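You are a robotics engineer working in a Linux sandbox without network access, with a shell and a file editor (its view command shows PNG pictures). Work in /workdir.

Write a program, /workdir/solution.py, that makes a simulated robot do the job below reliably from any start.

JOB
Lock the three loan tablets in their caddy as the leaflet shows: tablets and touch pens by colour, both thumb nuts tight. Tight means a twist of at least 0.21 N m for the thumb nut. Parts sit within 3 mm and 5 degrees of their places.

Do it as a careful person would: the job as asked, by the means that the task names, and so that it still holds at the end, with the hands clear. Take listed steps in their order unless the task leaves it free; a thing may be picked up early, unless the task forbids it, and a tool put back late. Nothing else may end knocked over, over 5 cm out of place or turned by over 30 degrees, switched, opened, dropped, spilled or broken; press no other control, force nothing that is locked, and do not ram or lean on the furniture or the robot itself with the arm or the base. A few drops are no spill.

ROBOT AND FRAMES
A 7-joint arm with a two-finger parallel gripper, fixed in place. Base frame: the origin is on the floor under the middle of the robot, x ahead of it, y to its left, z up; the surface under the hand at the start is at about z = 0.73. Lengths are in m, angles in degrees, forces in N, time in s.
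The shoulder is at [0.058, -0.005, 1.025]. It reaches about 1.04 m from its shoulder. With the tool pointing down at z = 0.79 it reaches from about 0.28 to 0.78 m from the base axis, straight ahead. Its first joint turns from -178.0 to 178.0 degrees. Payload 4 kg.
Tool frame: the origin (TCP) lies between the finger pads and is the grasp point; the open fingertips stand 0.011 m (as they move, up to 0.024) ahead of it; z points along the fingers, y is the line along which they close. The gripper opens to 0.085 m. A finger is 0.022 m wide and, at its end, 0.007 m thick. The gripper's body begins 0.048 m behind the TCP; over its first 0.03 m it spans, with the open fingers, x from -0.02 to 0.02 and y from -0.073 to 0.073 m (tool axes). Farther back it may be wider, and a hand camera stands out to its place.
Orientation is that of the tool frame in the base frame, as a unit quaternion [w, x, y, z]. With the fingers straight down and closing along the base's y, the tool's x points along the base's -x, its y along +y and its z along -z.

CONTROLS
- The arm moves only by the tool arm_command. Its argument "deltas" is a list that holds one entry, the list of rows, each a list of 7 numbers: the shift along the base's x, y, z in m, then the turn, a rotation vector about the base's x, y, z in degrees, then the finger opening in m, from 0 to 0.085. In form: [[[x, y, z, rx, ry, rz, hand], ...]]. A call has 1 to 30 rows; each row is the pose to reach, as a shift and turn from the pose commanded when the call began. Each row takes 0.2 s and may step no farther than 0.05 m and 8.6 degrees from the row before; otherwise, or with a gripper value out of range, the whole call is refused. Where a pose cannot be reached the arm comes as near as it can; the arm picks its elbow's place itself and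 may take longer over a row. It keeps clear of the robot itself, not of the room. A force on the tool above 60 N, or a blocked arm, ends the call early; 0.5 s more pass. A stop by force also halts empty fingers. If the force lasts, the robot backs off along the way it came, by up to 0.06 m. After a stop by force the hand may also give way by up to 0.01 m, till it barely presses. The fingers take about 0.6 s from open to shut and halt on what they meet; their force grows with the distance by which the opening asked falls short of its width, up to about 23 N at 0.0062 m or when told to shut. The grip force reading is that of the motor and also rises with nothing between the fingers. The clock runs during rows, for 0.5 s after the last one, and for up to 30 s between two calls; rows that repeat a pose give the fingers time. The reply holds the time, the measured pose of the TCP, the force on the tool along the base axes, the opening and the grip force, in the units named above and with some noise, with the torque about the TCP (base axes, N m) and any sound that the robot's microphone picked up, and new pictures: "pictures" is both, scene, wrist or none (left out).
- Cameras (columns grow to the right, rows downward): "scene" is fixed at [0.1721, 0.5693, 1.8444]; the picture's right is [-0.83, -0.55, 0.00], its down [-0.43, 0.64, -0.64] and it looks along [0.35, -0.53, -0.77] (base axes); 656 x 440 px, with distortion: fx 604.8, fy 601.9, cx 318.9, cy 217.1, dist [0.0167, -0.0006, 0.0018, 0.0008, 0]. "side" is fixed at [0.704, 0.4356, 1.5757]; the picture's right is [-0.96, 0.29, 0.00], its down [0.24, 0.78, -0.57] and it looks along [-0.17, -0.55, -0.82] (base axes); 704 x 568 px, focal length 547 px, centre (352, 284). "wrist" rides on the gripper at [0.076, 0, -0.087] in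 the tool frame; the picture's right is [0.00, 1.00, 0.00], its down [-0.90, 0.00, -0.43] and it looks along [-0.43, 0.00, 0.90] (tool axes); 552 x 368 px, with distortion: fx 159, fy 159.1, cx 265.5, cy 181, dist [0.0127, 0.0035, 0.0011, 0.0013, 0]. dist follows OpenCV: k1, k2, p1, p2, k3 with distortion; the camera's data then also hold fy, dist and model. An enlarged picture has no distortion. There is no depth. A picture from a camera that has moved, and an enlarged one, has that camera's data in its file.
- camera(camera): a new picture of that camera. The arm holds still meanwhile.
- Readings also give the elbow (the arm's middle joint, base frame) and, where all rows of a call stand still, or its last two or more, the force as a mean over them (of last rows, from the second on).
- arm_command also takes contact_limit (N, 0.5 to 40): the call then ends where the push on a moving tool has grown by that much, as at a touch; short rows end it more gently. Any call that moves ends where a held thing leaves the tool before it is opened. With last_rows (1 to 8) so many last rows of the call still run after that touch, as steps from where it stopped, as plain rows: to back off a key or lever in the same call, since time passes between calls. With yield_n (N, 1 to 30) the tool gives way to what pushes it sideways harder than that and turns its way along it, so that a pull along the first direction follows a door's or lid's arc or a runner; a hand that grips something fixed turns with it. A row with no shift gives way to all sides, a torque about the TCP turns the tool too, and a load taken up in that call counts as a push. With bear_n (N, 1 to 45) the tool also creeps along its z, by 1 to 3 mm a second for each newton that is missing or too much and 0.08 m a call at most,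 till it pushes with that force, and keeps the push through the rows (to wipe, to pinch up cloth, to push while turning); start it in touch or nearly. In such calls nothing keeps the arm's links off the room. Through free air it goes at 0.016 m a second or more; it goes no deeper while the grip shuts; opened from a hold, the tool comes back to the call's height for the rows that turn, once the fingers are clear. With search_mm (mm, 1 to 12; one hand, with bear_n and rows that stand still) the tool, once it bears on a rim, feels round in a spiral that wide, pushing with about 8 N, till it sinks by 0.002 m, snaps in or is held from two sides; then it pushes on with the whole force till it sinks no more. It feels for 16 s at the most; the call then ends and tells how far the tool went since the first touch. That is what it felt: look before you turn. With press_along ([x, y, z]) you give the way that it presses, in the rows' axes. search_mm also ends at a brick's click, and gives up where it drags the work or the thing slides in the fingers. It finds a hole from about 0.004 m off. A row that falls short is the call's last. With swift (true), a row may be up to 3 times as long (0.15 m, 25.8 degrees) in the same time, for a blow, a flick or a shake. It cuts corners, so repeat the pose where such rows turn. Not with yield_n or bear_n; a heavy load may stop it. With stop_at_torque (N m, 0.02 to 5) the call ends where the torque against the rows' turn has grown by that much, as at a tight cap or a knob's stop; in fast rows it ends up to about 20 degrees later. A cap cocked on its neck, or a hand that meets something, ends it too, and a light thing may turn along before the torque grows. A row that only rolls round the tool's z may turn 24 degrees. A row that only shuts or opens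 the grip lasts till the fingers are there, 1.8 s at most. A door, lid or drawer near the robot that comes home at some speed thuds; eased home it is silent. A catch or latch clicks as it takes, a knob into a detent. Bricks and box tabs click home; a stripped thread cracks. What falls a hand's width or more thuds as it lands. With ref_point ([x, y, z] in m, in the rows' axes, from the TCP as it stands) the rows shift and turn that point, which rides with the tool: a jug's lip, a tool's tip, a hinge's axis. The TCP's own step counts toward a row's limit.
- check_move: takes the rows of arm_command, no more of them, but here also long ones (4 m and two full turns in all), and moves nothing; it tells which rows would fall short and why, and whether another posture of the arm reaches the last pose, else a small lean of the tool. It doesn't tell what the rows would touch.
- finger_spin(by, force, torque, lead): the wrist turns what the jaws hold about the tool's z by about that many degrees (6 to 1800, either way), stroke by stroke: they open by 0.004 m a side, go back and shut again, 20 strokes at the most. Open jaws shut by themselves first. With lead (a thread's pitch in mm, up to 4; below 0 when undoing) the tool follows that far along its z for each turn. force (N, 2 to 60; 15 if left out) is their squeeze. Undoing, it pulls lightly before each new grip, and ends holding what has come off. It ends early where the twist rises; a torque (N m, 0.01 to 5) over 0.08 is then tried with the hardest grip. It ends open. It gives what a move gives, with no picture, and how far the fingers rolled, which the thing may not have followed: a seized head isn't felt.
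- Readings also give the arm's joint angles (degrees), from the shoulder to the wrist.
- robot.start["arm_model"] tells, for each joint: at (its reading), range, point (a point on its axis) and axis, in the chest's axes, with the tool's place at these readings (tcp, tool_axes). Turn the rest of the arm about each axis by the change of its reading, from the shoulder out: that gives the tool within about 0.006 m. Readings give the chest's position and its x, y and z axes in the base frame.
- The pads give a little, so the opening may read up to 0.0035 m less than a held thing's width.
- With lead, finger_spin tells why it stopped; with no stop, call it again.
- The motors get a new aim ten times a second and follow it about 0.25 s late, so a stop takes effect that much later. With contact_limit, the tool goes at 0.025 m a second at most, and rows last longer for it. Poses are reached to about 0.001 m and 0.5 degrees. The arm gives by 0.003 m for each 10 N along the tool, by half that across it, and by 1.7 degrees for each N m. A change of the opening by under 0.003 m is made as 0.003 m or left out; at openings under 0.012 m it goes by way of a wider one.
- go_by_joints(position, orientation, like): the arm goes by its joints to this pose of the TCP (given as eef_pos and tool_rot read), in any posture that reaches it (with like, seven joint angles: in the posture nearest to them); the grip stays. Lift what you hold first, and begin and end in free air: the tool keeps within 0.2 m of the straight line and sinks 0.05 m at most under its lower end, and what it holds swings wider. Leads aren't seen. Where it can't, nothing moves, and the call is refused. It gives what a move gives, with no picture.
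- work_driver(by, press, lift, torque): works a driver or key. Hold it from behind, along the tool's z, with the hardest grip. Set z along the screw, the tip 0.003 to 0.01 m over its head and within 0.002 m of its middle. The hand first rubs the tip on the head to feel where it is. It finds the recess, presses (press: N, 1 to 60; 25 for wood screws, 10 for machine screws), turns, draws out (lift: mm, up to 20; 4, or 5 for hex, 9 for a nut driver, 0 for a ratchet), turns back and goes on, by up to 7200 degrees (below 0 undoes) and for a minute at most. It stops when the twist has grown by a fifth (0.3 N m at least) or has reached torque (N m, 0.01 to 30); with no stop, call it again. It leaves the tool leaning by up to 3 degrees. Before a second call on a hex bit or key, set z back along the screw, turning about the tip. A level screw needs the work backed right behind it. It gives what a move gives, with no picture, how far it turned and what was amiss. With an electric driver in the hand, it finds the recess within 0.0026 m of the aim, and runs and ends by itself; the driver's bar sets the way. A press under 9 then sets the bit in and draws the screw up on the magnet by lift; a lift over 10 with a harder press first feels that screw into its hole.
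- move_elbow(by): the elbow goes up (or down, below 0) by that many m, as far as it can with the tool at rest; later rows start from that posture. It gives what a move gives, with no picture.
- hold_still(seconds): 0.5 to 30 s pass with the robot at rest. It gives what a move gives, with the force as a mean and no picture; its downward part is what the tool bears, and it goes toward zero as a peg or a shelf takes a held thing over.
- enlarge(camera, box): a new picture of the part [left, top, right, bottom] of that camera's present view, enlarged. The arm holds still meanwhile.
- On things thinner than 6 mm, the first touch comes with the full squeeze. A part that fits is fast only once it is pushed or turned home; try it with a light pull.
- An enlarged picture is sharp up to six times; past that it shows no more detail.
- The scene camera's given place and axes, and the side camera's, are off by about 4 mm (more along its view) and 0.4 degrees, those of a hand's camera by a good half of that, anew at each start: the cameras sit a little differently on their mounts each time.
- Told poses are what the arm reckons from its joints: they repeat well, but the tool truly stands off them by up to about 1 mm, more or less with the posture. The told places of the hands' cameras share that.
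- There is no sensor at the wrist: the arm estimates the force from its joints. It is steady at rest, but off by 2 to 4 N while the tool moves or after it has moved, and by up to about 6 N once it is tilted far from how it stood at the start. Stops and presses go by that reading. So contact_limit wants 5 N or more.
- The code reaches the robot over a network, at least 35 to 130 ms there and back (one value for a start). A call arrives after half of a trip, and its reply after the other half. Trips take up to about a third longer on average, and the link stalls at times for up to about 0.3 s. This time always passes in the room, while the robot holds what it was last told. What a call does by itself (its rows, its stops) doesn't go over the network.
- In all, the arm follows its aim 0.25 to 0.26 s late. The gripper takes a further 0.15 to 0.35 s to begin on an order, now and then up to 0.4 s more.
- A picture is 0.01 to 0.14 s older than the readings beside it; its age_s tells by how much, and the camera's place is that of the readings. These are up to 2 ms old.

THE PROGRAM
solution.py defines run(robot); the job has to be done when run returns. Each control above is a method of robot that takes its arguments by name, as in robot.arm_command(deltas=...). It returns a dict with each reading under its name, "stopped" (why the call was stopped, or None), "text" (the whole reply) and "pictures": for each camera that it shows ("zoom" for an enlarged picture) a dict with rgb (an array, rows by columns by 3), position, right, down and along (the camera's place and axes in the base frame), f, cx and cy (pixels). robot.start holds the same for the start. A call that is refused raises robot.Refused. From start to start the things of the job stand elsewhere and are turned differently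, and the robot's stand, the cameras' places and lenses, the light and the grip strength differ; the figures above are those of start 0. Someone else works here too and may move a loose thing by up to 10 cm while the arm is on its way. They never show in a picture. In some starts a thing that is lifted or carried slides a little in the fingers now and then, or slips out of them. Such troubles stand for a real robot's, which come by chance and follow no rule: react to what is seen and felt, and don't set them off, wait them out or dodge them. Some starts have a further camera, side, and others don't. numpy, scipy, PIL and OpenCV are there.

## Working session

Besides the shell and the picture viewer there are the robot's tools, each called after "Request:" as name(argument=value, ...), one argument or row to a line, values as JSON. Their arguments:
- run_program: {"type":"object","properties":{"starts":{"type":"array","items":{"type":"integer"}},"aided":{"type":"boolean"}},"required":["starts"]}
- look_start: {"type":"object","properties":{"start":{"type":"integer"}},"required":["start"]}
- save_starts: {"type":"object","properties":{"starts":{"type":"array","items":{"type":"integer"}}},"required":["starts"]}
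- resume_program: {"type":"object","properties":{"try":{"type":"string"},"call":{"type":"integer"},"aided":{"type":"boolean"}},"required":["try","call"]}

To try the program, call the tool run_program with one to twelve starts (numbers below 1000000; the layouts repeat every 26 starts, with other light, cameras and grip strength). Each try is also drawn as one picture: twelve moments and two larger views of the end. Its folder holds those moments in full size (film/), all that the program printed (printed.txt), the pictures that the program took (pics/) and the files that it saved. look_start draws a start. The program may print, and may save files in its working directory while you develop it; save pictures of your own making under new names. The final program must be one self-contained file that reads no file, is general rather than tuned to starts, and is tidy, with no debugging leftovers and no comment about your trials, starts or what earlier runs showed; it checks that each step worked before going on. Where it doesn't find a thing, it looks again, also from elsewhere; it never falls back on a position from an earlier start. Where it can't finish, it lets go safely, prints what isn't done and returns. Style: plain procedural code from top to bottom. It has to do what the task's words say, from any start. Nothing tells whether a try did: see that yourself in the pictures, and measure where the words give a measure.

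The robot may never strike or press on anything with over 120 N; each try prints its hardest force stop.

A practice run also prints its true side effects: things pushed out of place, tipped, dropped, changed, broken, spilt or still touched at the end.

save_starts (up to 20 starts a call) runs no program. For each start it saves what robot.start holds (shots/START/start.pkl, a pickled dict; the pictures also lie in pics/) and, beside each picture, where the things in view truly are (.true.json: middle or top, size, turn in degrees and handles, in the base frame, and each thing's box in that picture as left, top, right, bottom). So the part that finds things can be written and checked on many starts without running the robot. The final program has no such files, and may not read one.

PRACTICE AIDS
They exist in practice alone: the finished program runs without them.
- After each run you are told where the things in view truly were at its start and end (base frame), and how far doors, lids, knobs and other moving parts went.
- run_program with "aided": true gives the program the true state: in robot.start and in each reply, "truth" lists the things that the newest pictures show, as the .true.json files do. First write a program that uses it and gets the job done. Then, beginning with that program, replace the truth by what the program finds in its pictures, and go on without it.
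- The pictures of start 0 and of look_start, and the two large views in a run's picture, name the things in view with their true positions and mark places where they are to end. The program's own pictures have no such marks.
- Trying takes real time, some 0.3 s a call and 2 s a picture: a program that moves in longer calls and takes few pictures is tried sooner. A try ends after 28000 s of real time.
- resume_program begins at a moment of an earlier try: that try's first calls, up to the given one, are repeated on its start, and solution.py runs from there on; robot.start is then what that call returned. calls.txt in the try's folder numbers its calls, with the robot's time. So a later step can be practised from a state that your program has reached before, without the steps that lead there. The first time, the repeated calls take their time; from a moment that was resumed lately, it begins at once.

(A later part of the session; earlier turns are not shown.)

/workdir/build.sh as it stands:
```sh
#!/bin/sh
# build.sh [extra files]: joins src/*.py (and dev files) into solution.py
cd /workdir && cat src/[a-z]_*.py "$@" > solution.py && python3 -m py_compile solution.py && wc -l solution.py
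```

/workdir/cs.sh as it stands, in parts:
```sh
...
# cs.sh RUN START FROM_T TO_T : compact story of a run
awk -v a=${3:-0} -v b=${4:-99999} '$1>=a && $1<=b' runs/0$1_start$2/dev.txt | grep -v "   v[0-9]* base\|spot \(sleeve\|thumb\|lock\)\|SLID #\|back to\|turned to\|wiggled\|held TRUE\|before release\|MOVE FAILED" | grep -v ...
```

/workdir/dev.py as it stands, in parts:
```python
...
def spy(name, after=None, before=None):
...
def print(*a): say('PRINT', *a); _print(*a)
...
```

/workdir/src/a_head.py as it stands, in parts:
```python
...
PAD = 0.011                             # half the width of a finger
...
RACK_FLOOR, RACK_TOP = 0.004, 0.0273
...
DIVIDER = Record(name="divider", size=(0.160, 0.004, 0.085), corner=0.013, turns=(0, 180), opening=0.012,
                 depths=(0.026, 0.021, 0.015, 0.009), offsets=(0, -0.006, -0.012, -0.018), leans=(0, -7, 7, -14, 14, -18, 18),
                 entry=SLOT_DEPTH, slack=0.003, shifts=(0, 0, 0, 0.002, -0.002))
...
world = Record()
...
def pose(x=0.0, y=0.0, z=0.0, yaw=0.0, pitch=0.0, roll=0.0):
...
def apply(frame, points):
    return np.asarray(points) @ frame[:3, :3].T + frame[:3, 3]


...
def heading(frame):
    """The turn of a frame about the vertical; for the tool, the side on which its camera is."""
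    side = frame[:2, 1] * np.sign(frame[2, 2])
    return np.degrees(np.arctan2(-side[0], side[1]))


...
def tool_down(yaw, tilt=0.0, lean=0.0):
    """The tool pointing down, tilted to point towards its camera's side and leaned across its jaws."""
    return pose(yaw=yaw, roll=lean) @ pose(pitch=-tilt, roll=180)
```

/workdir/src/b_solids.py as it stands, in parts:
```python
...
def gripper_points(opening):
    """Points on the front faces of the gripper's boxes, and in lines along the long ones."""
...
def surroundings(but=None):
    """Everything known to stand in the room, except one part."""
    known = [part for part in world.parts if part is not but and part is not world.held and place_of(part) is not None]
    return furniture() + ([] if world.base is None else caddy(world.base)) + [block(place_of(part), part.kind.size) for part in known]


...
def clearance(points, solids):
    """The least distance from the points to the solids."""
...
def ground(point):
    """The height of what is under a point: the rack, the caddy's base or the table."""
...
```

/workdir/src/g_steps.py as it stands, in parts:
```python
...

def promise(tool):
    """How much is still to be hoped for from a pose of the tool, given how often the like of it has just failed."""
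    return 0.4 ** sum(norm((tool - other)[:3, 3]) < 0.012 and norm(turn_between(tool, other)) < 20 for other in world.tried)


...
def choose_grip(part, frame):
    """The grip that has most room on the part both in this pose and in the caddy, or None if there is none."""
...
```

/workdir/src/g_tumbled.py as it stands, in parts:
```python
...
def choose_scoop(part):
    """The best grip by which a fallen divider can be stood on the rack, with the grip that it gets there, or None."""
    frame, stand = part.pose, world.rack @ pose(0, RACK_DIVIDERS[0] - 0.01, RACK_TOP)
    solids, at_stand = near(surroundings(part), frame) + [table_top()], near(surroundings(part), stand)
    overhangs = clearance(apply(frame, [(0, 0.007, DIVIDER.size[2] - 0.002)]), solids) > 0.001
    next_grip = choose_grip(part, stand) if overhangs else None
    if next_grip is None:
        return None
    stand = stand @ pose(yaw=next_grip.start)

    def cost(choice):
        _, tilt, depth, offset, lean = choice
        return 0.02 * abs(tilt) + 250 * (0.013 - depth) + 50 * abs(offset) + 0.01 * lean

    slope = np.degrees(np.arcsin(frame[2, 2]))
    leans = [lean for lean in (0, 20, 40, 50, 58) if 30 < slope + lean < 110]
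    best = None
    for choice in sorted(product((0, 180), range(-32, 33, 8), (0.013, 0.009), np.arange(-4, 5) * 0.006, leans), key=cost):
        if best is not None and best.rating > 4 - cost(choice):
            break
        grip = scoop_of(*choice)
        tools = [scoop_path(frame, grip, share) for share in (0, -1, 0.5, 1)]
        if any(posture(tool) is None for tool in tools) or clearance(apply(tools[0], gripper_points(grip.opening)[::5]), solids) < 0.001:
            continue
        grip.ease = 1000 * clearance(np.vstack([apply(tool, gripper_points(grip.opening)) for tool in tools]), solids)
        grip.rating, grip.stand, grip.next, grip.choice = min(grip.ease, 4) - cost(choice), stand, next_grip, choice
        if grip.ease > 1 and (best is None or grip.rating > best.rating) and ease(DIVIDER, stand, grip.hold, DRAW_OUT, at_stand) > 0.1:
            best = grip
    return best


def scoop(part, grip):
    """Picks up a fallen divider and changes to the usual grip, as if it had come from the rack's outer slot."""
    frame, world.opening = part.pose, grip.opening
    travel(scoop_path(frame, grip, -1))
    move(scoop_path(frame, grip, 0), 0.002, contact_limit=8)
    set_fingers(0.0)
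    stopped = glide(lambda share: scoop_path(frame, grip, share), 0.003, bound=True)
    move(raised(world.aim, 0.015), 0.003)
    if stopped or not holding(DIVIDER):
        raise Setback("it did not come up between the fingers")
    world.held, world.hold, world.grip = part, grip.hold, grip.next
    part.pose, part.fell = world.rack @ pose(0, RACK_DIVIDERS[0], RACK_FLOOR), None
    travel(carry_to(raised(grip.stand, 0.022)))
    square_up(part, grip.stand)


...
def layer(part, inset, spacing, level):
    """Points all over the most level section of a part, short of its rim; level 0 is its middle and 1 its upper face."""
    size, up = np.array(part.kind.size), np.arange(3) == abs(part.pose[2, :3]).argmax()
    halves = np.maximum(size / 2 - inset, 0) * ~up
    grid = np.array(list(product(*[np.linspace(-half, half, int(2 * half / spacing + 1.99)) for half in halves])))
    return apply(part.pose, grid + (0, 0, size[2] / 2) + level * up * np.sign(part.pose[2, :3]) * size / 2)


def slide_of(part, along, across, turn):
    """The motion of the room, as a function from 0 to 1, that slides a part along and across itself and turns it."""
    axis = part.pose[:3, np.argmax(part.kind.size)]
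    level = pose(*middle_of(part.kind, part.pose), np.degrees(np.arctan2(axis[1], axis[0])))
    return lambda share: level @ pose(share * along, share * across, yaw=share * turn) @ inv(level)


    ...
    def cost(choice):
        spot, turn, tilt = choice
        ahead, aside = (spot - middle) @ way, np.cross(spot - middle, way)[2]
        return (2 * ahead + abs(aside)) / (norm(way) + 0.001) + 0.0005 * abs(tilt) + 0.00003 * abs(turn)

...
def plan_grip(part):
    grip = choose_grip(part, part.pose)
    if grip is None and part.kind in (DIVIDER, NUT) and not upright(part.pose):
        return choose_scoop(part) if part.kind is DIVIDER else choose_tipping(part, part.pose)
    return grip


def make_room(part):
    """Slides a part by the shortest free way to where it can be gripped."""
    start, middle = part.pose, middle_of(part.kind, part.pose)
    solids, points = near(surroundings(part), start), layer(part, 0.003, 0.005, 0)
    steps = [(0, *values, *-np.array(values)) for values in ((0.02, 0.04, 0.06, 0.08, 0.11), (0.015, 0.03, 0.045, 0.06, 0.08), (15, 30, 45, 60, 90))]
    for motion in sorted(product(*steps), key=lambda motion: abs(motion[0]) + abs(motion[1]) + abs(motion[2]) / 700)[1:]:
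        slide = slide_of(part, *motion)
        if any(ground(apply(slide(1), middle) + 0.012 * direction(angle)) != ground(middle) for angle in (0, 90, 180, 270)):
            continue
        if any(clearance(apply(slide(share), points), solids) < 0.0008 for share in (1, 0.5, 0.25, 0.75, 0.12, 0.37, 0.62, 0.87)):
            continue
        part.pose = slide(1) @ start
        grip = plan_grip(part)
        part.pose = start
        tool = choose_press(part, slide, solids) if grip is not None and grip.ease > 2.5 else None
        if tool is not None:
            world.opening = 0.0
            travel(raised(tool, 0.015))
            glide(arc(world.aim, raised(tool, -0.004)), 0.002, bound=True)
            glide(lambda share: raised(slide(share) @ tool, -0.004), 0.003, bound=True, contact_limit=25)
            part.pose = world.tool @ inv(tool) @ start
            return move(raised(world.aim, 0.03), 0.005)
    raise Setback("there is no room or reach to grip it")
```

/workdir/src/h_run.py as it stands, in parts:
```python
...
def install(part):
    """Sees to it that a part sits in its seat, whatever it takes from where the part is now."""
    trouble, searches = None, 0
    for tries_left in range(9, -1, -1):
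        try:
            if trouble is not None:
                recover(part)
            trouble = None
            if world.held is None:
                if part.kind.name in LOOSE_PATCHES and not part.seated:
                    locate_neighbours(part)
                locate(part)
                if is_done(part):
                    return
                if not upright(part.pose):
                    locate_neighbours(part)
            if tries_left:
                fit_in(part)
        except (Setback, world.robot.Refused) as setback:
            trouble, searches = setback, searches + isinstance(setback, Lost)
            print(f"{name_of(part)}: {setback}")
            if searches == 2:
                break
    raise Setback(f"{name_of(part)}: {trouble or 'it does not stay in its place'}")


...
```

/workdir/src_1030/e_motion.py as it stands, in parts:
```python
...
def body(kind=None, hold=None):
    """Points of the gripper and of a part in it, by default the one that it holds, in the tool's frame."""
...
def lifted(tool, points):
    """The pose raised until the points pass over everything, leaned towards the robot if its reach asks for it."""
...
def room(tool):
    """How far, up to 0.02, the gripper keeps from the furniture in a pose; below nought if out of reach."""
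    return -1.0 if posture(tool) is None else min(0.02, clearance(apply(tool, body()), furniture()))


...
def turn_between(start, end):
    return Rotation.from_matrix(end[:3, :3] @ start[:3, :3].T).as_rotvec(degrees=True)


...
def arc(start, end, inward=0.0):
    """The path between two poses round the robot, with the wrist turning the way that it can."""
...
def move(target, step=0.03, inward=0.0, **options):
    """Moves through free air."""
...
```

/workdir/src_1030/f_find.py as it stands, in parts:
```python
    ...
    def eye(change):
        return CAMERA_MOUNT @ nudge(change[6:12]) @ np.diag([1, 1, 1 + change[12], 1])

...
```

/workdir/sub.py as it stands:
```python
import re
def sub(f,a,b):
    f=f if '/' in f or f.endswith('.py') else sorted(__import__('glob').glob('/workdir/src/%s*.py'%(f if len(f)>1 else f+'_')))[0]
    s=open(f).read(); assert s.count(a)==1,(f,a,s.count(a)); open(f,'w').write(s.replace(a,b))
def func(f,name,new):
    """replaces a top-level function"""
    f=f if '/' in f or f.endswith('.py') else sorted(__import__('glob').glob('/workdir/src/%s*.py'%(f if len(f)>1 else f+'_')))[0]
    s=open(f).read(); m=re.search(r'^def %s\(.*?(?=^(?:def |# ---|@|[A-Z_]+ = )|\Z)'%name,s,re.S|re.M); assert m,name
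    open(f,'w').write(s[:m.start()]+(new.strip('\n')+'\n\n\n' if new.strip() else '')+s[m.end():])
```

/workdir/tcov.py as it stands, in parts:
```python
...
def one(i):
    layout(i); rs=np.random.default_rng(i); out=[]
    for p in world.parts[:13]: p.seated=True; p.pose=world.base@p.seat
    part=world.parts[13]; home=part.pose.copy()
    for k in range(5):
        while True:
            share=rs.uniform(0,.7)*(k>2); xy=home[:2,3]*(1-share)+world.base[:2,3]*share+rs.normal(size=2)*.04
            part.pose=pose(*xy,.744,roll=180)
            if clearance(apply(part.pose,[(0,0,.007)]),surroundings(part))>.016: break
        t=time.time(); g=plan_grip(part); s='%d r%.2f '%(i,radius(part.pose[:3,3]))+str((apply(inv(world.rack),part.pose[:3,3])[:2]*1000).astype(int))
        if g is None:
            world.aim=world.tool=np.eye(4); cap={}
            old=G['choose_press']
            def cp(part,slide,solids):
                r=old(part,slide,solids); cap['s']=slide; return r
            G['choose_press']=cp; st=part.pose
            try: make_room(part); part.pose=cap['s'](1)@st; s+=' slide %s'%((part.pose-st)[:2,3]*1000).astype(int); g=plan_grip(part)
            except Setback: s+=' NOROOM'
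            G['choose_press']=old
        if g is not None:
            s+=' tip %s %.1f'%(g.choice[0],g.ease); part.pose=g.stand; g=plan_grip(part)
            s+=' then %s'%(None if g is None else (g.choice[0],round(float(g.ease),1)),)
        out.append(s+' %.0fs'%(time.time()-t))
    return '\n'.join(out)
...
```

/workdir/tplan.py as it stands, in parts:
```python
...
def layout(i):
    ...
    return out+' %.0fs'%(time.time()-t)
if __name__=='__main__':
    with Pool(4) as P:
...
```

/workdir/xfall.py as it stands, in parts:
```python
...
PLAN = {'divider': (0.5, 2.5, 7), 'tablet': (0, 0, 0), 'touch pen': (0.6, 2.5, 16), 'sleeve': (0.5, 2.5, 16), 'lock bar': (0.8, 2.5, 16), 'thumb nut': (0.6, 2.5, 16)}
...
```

```bash
cd /workdir && export OMP_NUM_THREADS=1 OPENBLAS_NUM_THREADS=1 && python3 - <<'E'
from sub import *
func('e_','travel','''
def best_route(stops):
    """The legs between some poses, each bulging as gives it most room, and the least room on them."""
    legs = [max((Record(end=end, inward=inward, room=min(room(arc(start, end, inward)(share)) for share in np.linspace(0.1, 0.9, 9)))
                 for inward in (0, 0.04, 0.08, -0.04, 0.14, -0.1)), key=lambda leg: leg.room) for start, end in zip(stops, stops[1:])]
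    return Record(legs=legs, room=min(leg.room for leg in legs))


def travel(target):
    """Goes up, across above everything and down to a pose; with the tool upright on the way, if only that is in reach."""
    start, end = lifted(world.aim, body()), lifted(target, body())
    route = best_route([start, end])
    if route.room < 0:
        between = [lifted(pose(*frame[:3, 3]) @ tool_down(heading(frame)), body()) for frame in (start, end)]
        route = max(route, best_route([start, *between, end]), key=lambda route: route.room)
    if start[2, 3] > world.aim[2, 3] + 0.002:
        move(start)
    for leg in route.legs:
        move(leg.end, inward=leg.inward)
    if end[2, 3] > target[2, 3] + 0.0005:
        move(target, 0.02)
''')
sub('g_tumbled','''    overhangs = clearance(apply(frame, [(0, 0.007, DIVIDER.size[2] - 0.002)]), solids) > 0.001
    next_grip = choose_grip(part, stand) if overhangs else None
''','''    overhanging = [offset for offset in np.arange(-6, 7) * 0.011
                   if clearance(apply(frame, [(offset + side, 0.007, DIVIDER.size[2] - 0.002) for side in (-PAD, PAD)]), solids) > 0.001]
    next_grip = choose_grip(part, stand) if overhanging else None
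''')
sub('g_tumbled','50 * abs(offset) + 0.01 * lean','25 * abs(offset) + 0.01 * lean')
sub('g_tumbled','np.arange(-4, 5) * 0.006, leans)','overhanging, leans)')
sub('g_tumbled','''        grip.ease = 1000 * clearance(np.vstack([apply(tool, gripper_points(grip.opening)) for tool in tools]), solids)
        grip.rating, grip.stand, grip.next, grip.choice = min(grip.ease, 4) - cost(choice), stand, next_grip, choice
''','''        points = np.vstack([apply(tool, gripper_points(grip.opening)) for tool in tools])
        grip.ease = 1000 * min(clearance(points, solids), 0.004) * promise(tools[0])
        grip.rating, grip.stand, grip.next, grip.choice = grip.ease - cost(choice), stand, next_grip, choice
''')
sub('g_tumbled','''    frame, world.opening = part.pose, grip.opening
''','''    frame, world.opening = part.pose, grip.opening
    world.tried.append(frame @ grip.taking)
''')
sub('g_tumbled','''    world.held, world.hold, world.grip = part, grip.hold, grip.next''','''    world.held, world.hold, world.grip, world.tried = part, grip.hold, grip.next, []''')
sub('g_tumbled','abs(motion[0]) + abs(motion[1]) + abs(motion[2]) / 700','abs(motion[0]) + 2.5 * abs(motion[1]) + abs(motion[2]) / 350')
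sub('h_','range(9, -1, -1)','range(13, -1, -1)')
E
grep -n "FALL\|Stopped\|Done" runs/055_start*/printed.txt | cut -c1-120 | grep -i "divider\|Stopped"; grep -h "stray divider" runs/055_start{24,2,6,8,4}/dev.txt | cut -c1-130 | head -50
```

```text
runs/055_start1/printed.txt:1:FALL divider idx 0 call 33 t 10.1
runs/055_start1/printed.txt:10:Stopped at divider: it does not stay in its place.
runs/055_start2/printed.txt:1:FALL divider idx 1 call 56 t 8.4
runs/055_start2/printed.txt:3:FALL divider idx 3 call 310 t 7.9
runs/055_start2/printed.txt:5:Stopped at divider: it does not stay in its place.
runs/055_start24/printed.txt:1:FALL divider idx 0 call 30 t 7.9
runs/055_start24/printed.txt:3:FALL divider idx 3 call 199 t 9.0
runs/055_start24/printed.txt:5:Stopped at divider: it does not stay in its place.
runs/055_start3/printed.txt:1:FALL divider idx 0 call 30 t 6.6
runs/055_start3/printed.txt:3:FALL divider idx 2 call 160 t 10.3
runs/055_start3/printed.txt:13:Stopped at divider: it does not stay in its place.
runs/055_start4/printed.txt:1:FALL divider idx 0 call 30 t 7.2
runs/055_start4/printed.txt:3:FALL divider idx 1 call 132 t 10.1
runs/055_start4/printed.txt:13:Stopped at divider: it does not stay in its place.
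runs/055_start5/printed.txt:1:FALL divider idx 1 call 56 t 6.9
runs/055_start5/printed.txt:16:Stopped at thumb nut: it was not found.
runs/055_start6/printed.txt:1:FALL divider idx 0 call 30 t 9.4
runs/055_start6/printed.txt:3:FALL divider idx 1 call 139 t 5.9
runs/055_start6/printed.txt:5:FALL divider idx 2 call 181 t 6.8
runs/055_start6/printed.txt:9:FALL divider idx 3 call 253 t 9.7
runs/055_start6/printed.txt:11:Stopped at divider: it does not stay in its place.
runs/055_start7/printed.txt:1:FALL divider idx 1 call 60 t 9.0
runs/055_start7/printed.txt:3:FALL divider idx 2 call 142 t 7.2
runs/055_start7/printed.txt:5:FALL divider idx 3 call 226 t 5.9
runs/055_start7/printed.txt:21:Stopped at sleeve: it does not stay in its place.
runs/055_start8/printed.txt:1:FALL divider idx 0 call 30 t 6.5
runs/055_start8/printed.txt:3:FALL divider idx 3 call 190 t 8.2
runs/055_start8/printed.txt:15:Stopped at pink touch pen: it does not stay in its place.
runs/055_start9/printed.txt:11:Stopped at pink touch pen: it does not stay in its place.
 149.6    v17 stray divider [-20.9 162.   38.8] axis [ 0.  55.7 13.5] 0.78 0.70 TRUE [0.2 0.7 0.5] tilt 77
 655.3    v62 stray divider [-48.6  92.7  29.6] axis [-5.9 57.   0.4] 0.88 0.78 TRUE [ 0.   0.3 -0.2] tilt 90
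 727.0    v68 stray divider [-50.4 102.2  29.9] axis [-2.4 57.2  0.1] 0.79 0.76 TRUE [-0.2  0.6  0.4] tilt 90
 775.2    v72 stray divider [-74.9 129.4  27.2] axis [23.4 52.3 -1.8] 0.05 0.05 TRUE [ -7.   -1.  -34.9] tilt 90
 822.9    v82 stray divider [-95.5 100.6  29.7] axis [-1.6 57.3 -0.4] 0.83 0.78 TRUE [-0.   0.4 -0.1] tilt 90
 858.5    v86 stray divider [-80.3 124.   34.3] axis [10.7 56.2  3.8] 0.04 0.04 TRUE [ -9.1   4.5 -26. ] tilt 90
 907.8    v96 stray divider [-94.5 100.5  29.4] axis [-1.  57.3  0.4] 0.82 0.77 TRUE [-0.1  0.1 -0. ] tilt 90
 943.7    v100 stray divider [-73.7 121.4  43.8] axis [ 8.8 56.6 -1.9] 0.05 0.05 TRUE [-13.2  19.  -23.3] tilt 90
 992.7    v110 stray divider [-93.9 100.7  29.7] axis [-0.5 57.3 -0.3] 0.84 0.78 TRUE [-0.7  0.4 -0.2] tilt 90
1027.1    v114 stray divider [-70.1 121.6  40.6] axis [ 9.5 56.5 -1.3] 0.07 0.06 TRUE [-16.9  15.6 -24.5] tilt 90
1075.4    v124 stray divider [-93.4 100.8  29.6] axis [-0.2 57.3  0.6] 0.86 0.80 TRUE [-0.1  0.3 -0.3] tilt 90
1109.8    v128 stray divider [-77.  122.3  41. ] axis [ 9.5 56.5 -0. ] 0.04 0.04 TRUE [-10.6  13.7 -24.3] tilt 90
1159.5    v138 stray divider [-93.  100.9  29.5] axis [-0.  57.3  0.4] 0.86 0.79 TRUE [-0.6  0.2 -0.4] tilt 90
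1194.0    v142 stray divider [-72.6 121.9  42.2] axis [ 8.7 56.5 -4.2] 0.06 0.06 TRUE [-13.6  18.3 -23.3] tilt 90
1243.6    v152 stray divider [-92.9 100.9  29.8] axis [-0.  57.3 -0.1] 0.84 0.78 TRUE [-0.6  0.5 -0.4] tilt 90
1278.0    v156 stray divider [-70.2 123.1  38.9] axis [10.4 56.3 -1.8] 0.05 0.05 TRUE [-15.8  13.3 -26. ] tilt 90
1328.1    v166 stray divider [-92.8 100.9  29.8] axis [-0.  57.3 -0.5] 0.81 0.75 TRUE [ 0.2  0.5 -0.5] tilt 90
 213.8    v22 stray divider [-28.3 176.9  36.7] axis [-24.1 -51.8  -3.5] 0.82 0.81 TRUE [0.1 0.  0.4] tilt 93
 455.8    v45 stray divider [-25.  186.9  35.9] axis [-35.6 -44.8  -3.7] 0.76 0.72 TRUE [-0.6 -0.8 -0.1] tilt 93
 680.9    v63 stray divider [-41.5 191.8  36.4] axis [-42.6 -38.   -5.5] 0.90 0.88 TRUE [-0.1 -0.3  0.1] tilt 95
1122.0    v99 stray divider [-13.7  84.9  29.9] axis [ 1.  57.3 -1.3] 0.83 0.73 TRUE [-0.   0.2 -0.3] tilt 90
1207.7    v105 stray divider [-23.1 127.9  30.5] axis [-0.3 57.3  0.4] 0.21 0.21 TRUE [ -0.7   0.7 -22.3] tilt 90
1256.4    v115 stray divider [-23.2 105.9  30. ] axis [-0.1 57.3 -1.7] 0.79 0.72 TRUE [-0.5  0.3 -0.3] tilt 90
1296.9    v119 stray divider [-41.  118.9  35.5] axis [-1.4 56.1 11.5] 0.14 0.14 TRUE [ 11.9   3.4 -14.6] tilt 90
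1348.5    v129 stray divider [-27.9 105.7  29.8] axis [-0.1 57.3 -1. ] 0.66 0.60 TRUE [-0.8  0.1 -0.1] tilt 90
1382.3    v133 stray divider [-28.  113.9  30.1] axis [-0.  57.3 -0.4] 0.30 0.30 TRUE [-0.7  0.5 -8.4] tilt 90
1432.8    v143 stray divider [-28.  106.   29.6] axis [-0.  57.3 -1.8] 0.80 0.73 TRUE [-0.7 -0.1 -0.4] tilt 90
1466.5    v147 stray divider [-28.3 114.5  30. ] axis [-0.5 57.3  0.3] 0.25 0.25 TRUE [-0.5  0.3 -8.9] tilt 90
1517.0    v157 stray divider [-28.5 105.7  29.6] axis [-0.1 57.3 -0.5] 0.87 0.80 TRUE [-0.2 -0.  -0.2] tilt 90
1550.7    v161 stray divider [-28.1 113.7  29.7] axis [-0.  57.3 -0.4] 0.32 0.32 TRUE [-0.6  0.1 -8.1] tilt 90
1600.1    v171 stray divider [-28.3 105.6  29.7] axis [-0.1 57.3 -0.7] 0.83 0.76 TRUE [-0.4  0.  -0.1] tilt 90
1633.5    v175 stray divider [-28.2 113.7  29.8] axis [-0.1 57.3 -0.5] 0.31 0.31 TRUE [-0.5  0.1 -8.1] tilt 90
1683.7    v185 stray divider [-28.2 105.9  29.7] axis [-0.1 57.3 -1.5] 0.84 0.77 TRUE [-0.5 -0.  -0.3] tilt 90
1724.7    v189 stray divider [-43.1 116.2  42.2] axis [  0.2  56.2 -11.2] 0.18 0.17 TRUE [ 9.7 14.2 -7.9] tilt 90
1773.9    v199 stray divider [-33.4 105.7  29.8] axis [-0.1 57.3 -0.7] 0.76 0.69 TRUE [-0.3  0.1 -0.1] tilt 90
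1806.8    v203 stray divider [-33.3 113.9  30.4] axis [-0.  57.3 -0.3] 0.31 0.31 TRUE [-0.4  0.7 -8.3] tilt 90
1855.5    v213 stray divider [-33.2 105.7  29.6] axis [-0.1 57.3 -1.2] 0.85 0.78 TRUE [-0.5 -0.1 -0.2] tilt 90
 148.1    v17 stray divider [-43.8 168.9  39.4] axis [ 5.2 55.2 14.6] 0.95 0.84 TRUE [ 0.7 -0.6 -1.2] tilt 76
 579.5    v56 stray divider [  1.6 123.6  29.6] axis [ 0.3 57.3 -0.8] 0.88 0.80 TRUE [-0.  -0.1 -1.2] tilt 90
 760.8    v72 stray divider [-45.2  92.9  29.7] axis [ 3.5 57.2  0. ] 0.88 0.78 TRUE [-0.1 -0.1 -1.4] tilt 90
 801.8    v76 stray divider [-45.9 119.1  29.5] axis [-0.1 57.3 -0.2] 0.30 0.30 TRUE [  0.5  -0.2 -14.5] tilt 90
 848.1    v86 stray divider [-46.1 105.5  29.6] axis [-0.  57.3 -0.3] 0.88 0.80 TRUE [ 0.6 -0.1 -1. ] tilt 90
 881.6    v90 stray divider [-46.  119.   29.9] axis [-0.1 57.3 -0.3] 0.30 0.30 TRUE [  0.6   0.2 -14.4] tilt 90
 930.7    v100 stray divider [-45.9 105.4  29.7] axis [-0.  57.3 -0. ] 0.88 0.80 TRUE [ 0.5 -0.1 -0.9] tilt 90
 964.8    v104 stray divider [-45.9 118.9  29.7] axis [-0.1 57.3 -0.6] 0.29 0.29 TRUE [  0.5   0.1 -14.3] tilt 90
1013.6    v114 stray divider [-45.9 105.8  29.6] axis [-0.  57.3 -0.6] 0.88 0.80 TRUE [ 0.5 -0.2 -1.2] tilt 90
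1047.5    v118 stray divider [-45.6 119.1  29.6] axis [-0.1 57.3 -0.1] 0.30 0.30 TRUE [  0.1  -0.1 -14.6] tilt 90
1094.5    v128 stray divider [-45.7 105.7  29.6] axis [-0.  57.3 -0.7] 0.89 0.81 TRUE [ 0.2 -0.2 -1.1] tilt 90
1128.6    v132 stray divider [-45.6 118.8  29.8] axis [-0.1 57.3 -0.3] 0.32 0.32 TRUE [  0.1   0.1 -14.3] tilt 90
1179.0    v142 stray divider [-45.6 105.6  29.9] axis [-0.  57.3 -0.1] 0.88 0.80 TRUE [ 0.1  0.2 -1. ] tilt 90
```

```bash
cd /workdir && export OMP_NUM_THREADS=1 OPENBLAS_NUM_THREADS=1 && python3 - <<'E'
from sub import *
sub('g_tumbled','''        slide = slide_of(part, *motion)
        if any(ground(''','''        slide = slide_of(part, *motion)
        if promise(slide(1) @ start) < 1:
            continue
        if any(ground(''')
sub('g_tumbled','''            world.opening = 0.0
''','''            world.opening = 0.0
            world.tried.append(slide(1) @ start)
''')
sub('g_steps','''def promise(tool):
    """How much is still to be hoped for from a pose of the tool, given how often the like of it has just failed."""
    return 0.4 ** sum(norm((tool - other)[:3, 3]) < 0.012 and norm(turn_between(tool, other)) < 20 for other in world.tried)''','''def promise(goal):
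    """How much is to be hoped for from a pose for the tool or a part, given how often the like of it was just tried in vain."""
    return 0.4 ** sum(norm((goal - other)[:3, 3]) < 0.012 and norm(turn_between(goal, other)) < 20 for other in world.tried)''')
E
cat > tcov2.py <<'E'
from tplan import *
import tplan
G=tplan.choose_grip.__globals__
for n in ('travel','glide','move'): G[n]=lambda *a,**k: None
def one(i):
    layout(i); rs=np.random.default_rng(i); out=[]
    for k in range(4):
        part=world.parts[k]
        for rep in range(1+(k==3)):
          for _ in range(500):
            x,y,yaw=rs.normal(-.02,.025),rs.uniform(.08,.17),rs.normal()*12+180*(rs.random()<.3)
            part.pose=world.rack@pose(x,y,RACK_TOP+.0023,yaw)@pose(roll=-90)@pose(z=-.0425)
            if clearance(layer(part,.001,.004,0),surroundings(part))>.0008 and y<.15: break
          else: out.append('%d idx %d none'%(i,k)); continue
          t=time.time(); g=plan_grip(part); s='%d idx %d %s'%(i,k,[int(x*1000),int(y*1000),int(yaw)])
          if g is None:
            world.aim=world.tool=np.eye(4); cap={}
            old=G['slide_of']
            def cp(part,*m):
                cap['m']=m; return old(part,*m)
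            G['slide_of']=cp; st=part.pose
            try: make_room(part); part.pose=st; part.pose=old(part,*cap['m'])(1)@st; s+=' slide %s'%(cap['m'],); g=plan_grip(part)
            except Setback: s+=' NOROOM'
            G['slide_of']=old; world.tried=[]
          if g is not None: s+=' scoop %s %.1f'%(np.round(g.choice,3).tolist(),g.ease)
          out.append(s.replace('np.float64','').replace('np.int64','')+' %.0fs'%(time.time()-t))
        part.seated=True; part.pose=world.base@part.seat
    return '\n'.join(out)
if __name__=='__main__':
    with Pool(2) as P:
        for o in P.imap(one,[int(a) for a in sys.argv[1:]] or range(26)): print(o,flush=True)
E
timeout 570 python3 tcov2.py 0 1 2 3 7 10 14 18 22 23 24 8
```

```text
0 idx 0 none
0 idx 1 [-14, 145, -4] scoop [180.0, -8.0, 0.013, 0.0, 50.0] 4.0 5s
0 idx 2 [-70, 118, 4] scoop [0.0, 0.0, 0.013, -0.066, 40.0] 4.0 1s
0 idx 3 [-32, 107, -19] scoop [180.0, 0.0, 0.013, -0.066, 58.0] 4.0 0s
0 idx 3 [-23, 131, 179] slide (0.06, 0, 0) scoop [0.0, -8.0, 0.013, 0.066, 40.0] 4.0 1s
1 idx 0 none
1 idx 1 [21, 143, -6] scoop [180.0, 0.0, 0.013, -0.044, 50.0] 4.0 4s
1 idx 2 [-25, 124, 1] scoop [180.0, -8.0, 0.013, 0.0, 58.0] 4.0 0s
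1 idx 3 [-3, 94, 177] slide (0.06, 0, 0) scoop [0.0, -16.0, 0.013, 0.066, 50.0] 4.0 1s
1 idx 3 [-58, 103, 22] scoop [0.0, 0.0, 0.013, -0.066, 40.0] 4.0 0s
2 idx 0 none
2 idx 1 [-34, 140, 176] NOROOM 5s
2 idx 2 [-60, 113, 0] slide ((-0.04), 0, 0) scoop [0.0, 24.0, 0.013, -0.066, 50.0] 4.0 2s
2 idx 3 [13, 112, 193] slide (0.08, (-0.015), (-30)) scoop [180.0, 32.0, 0.013, 0.055, 58.0] 4.0 13s
2 idx 3 [-28, 86, 1] slide ((-0.04), 0, 0) scoop [0.0, 32.0, 0.013, -0.066, 58.0] 4.0 1s
3 idx 0 none
3 idx 1 [-17, 146, 0] scoop [0.0, 16.0, 0.013, 0.0, 58.0] 4.0 4s
3 idx 2 [-49, 113, 0] slide ((-0.02), 0, 0) scoop [0.0, 0.0, 0.013, -0.066, 50.0] 4.0 1s
3 idx 3 [-20, 114, 190] slide (0.04, (-0.03), (-30)) scoop [180.0, 24.0, 0.009, 0.066, 58.0] 3.8 6s
3 idx 3 [-21, 103, 171] slide (0.08, 0, (-15)) scoop [180.0, 32.0, 0.013, 0.066, 58.0] 4.0 6s
7 idx 0 none
7 idx 1 [-46, 146, -4] scoop [0.0, 8.0, 0.013, 0.0, 58.0] 4.0 2s
7 idx 2 [-20, 117, 1] slide (0, 0.015, 0) scoop [0.0, 16.0, 0.013, 0.0, 50.0] 4.0 3s
7 idx 3 [-36, 95, 8] slide ((-0.04), 0, 0) scoop [0.0, 0.0, 0.013, -0.055, 40.0] 4.0 1s
7 idx 3 [-15, 93, 173] slide (0.06, 0, 0) scoop [180.0, 32.0, 0.013, 0.066, 58.0] 4.0 1s
10 idx 0 none
10 idx 1 [-45, 143, 177] slide (0.04, 0, 0) scoop [180.0, 32.0, 0.009, 0.066, 58.0] 4.0 9s
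10 idx 2 [-60, 124, 0] scoop [180.0, 0.0, 0.013, 0.0, 58.0] 4.0 0s
10 idx 3 [-38, 129, -18] scoop [0.0, 24.0, 0.013, 0.0, 58.0] 4.0 0s
10 idx 3 [-33, 124, 0] scoop [0.0, 16.0, 0.013, 0.0, 58.0] 3.8 0s
14 idx 0 none
14 idx 1 [-80, 148, 193] slide (0.02, 0, (-15)) scoop [0.0, -8.0, 0.013, 0.055, 50.0] 4.0 27s
14 idx 2 [-21, 139, 4] scoop [180.0, 0.0, 0.013, 0.0, 50.0] 4.0 0s
14 idx 3 [4, 138, 5] scoop [180.0, -8.0, 0.013, -0.011, 40.0] 4.0 0s
14 idx 3 [-14, 112, 157] slide (0.06, 0, 0) scoop [0.0, 0.0, 0.013, 0.055, 50.0] 4.0 1s
18 idx 0 none
18 idx 1 [-33, 149, -6] scoop [180.0, 0.0, 0.013, 0.0, 58.0] 4.0 4s
18 idx 2 [-9, 140, -6] scoop [180.0, -8.0, 0.013, -0.011, 50.0] 4.0 0s
18 idx 3 [-13, 101, 16] slide (0, 0.015, 0) scoop [180.0, 0.0, 0.009, 0.033, 58.0] 2.6 3s
18 idx 3 [-34, 113, 0] slide (0, 0.015, 0) scoop [180.0, 0.0, 0.013, 0.0, 50.0] 4.0 1s
22 idx 0 none
22 idx 1 [-23, 143, 0] scoop [180.0, 0.0, 0.013, 0.0, 40.0] 4.0 4s
22 idx 2 [-76, 142, -1] scoop [0.0, 0.0, 0.013, 0.0, 40.0] 4.0 0s
22 idx 3 [-40, 121, 188] slide (0.06, 0, 0) scoop [0.0, -16.0, 0.013, 0.055, 40.0] 4.0 2s
22 idx 3 [-15, 136, 165] slide (0.04, 0.015, 0) scoop [0.0, -16.0, 0.013, 0.066, 40.0] 4.0 1s
23 idx 0 none
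23 idx 1 [-22, 144, -1] scoop [0.0, 8.0, 0.013, 0.0, 58.0] 4.0 6s
23 idx 2 [28, 119, -1] scoop [180.0, 0.0, 0.009, -0.066, 58.0] 3.8 1s
23 idx 3 [16, 110, -13] scoop [0.0, 24.0, 0.013, -0.066, 50.0] 4.0 0s
23 idx 3 [-76, 112, 182] slide (0, 0, (-15)) scoop [0.0, 0.0, 0.009, 0.066, 40.0] 4.0 3s
24 idx 0 none
24 idx 1 none
24 idx 2 [43, 119, 0] slide ((-0.11), 0, 0) scoop [0.0, 0.0, 0.013, -0.066, 50.0] 4.0 12s
24 idx 3 [-20, 95, 184] slide (0.06, 0, (-15)) scoop [180.0, 24.0, 0.013, 0.066, 58.0] 4.0 3s
24 idx 3 [-6, 102, 193] slide (0.06, (-0.015), (-30)) scoop [180.0, 32.0, 0.013, 0.055, 58.0] 4.0 8s
8 idx 0 none
8 idx 1 [19, 141, 1] scoop [0.0, 8.0, 0.013, -0.033, 58.0] 4.0 4s
8 idx 2 [0, 116, 3] slide (0, 0.015, 0) scoop [180.0, -8.0, 0.013, -0.011, 50.0] 4.0 3s
8 idx 3 [2, 126, 6] scoop [180.0, -8.0, 0.013, -0.011, 58.0] 4.0 0s
8 idx 3 [-45, 98, 172] slide (0.04, 0, 0) scoop [180.0, 32.0, 0.013, 0.044, 58.0] 2.7 2s
```

```bash
cd /workdir && cp -r src src_1110 && cat > xonly.py <<'E'
PLAN.update({'divider': (0.5, 2.5, 7.5)})
def _stop(part):
    if part.kind is not DIVIDER: raise SystemError('dividers done')
spy('install', before=_stop)
E
sh build.sh dev.py xfall.py xonly.py
```

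```text
2011 solution.py
```

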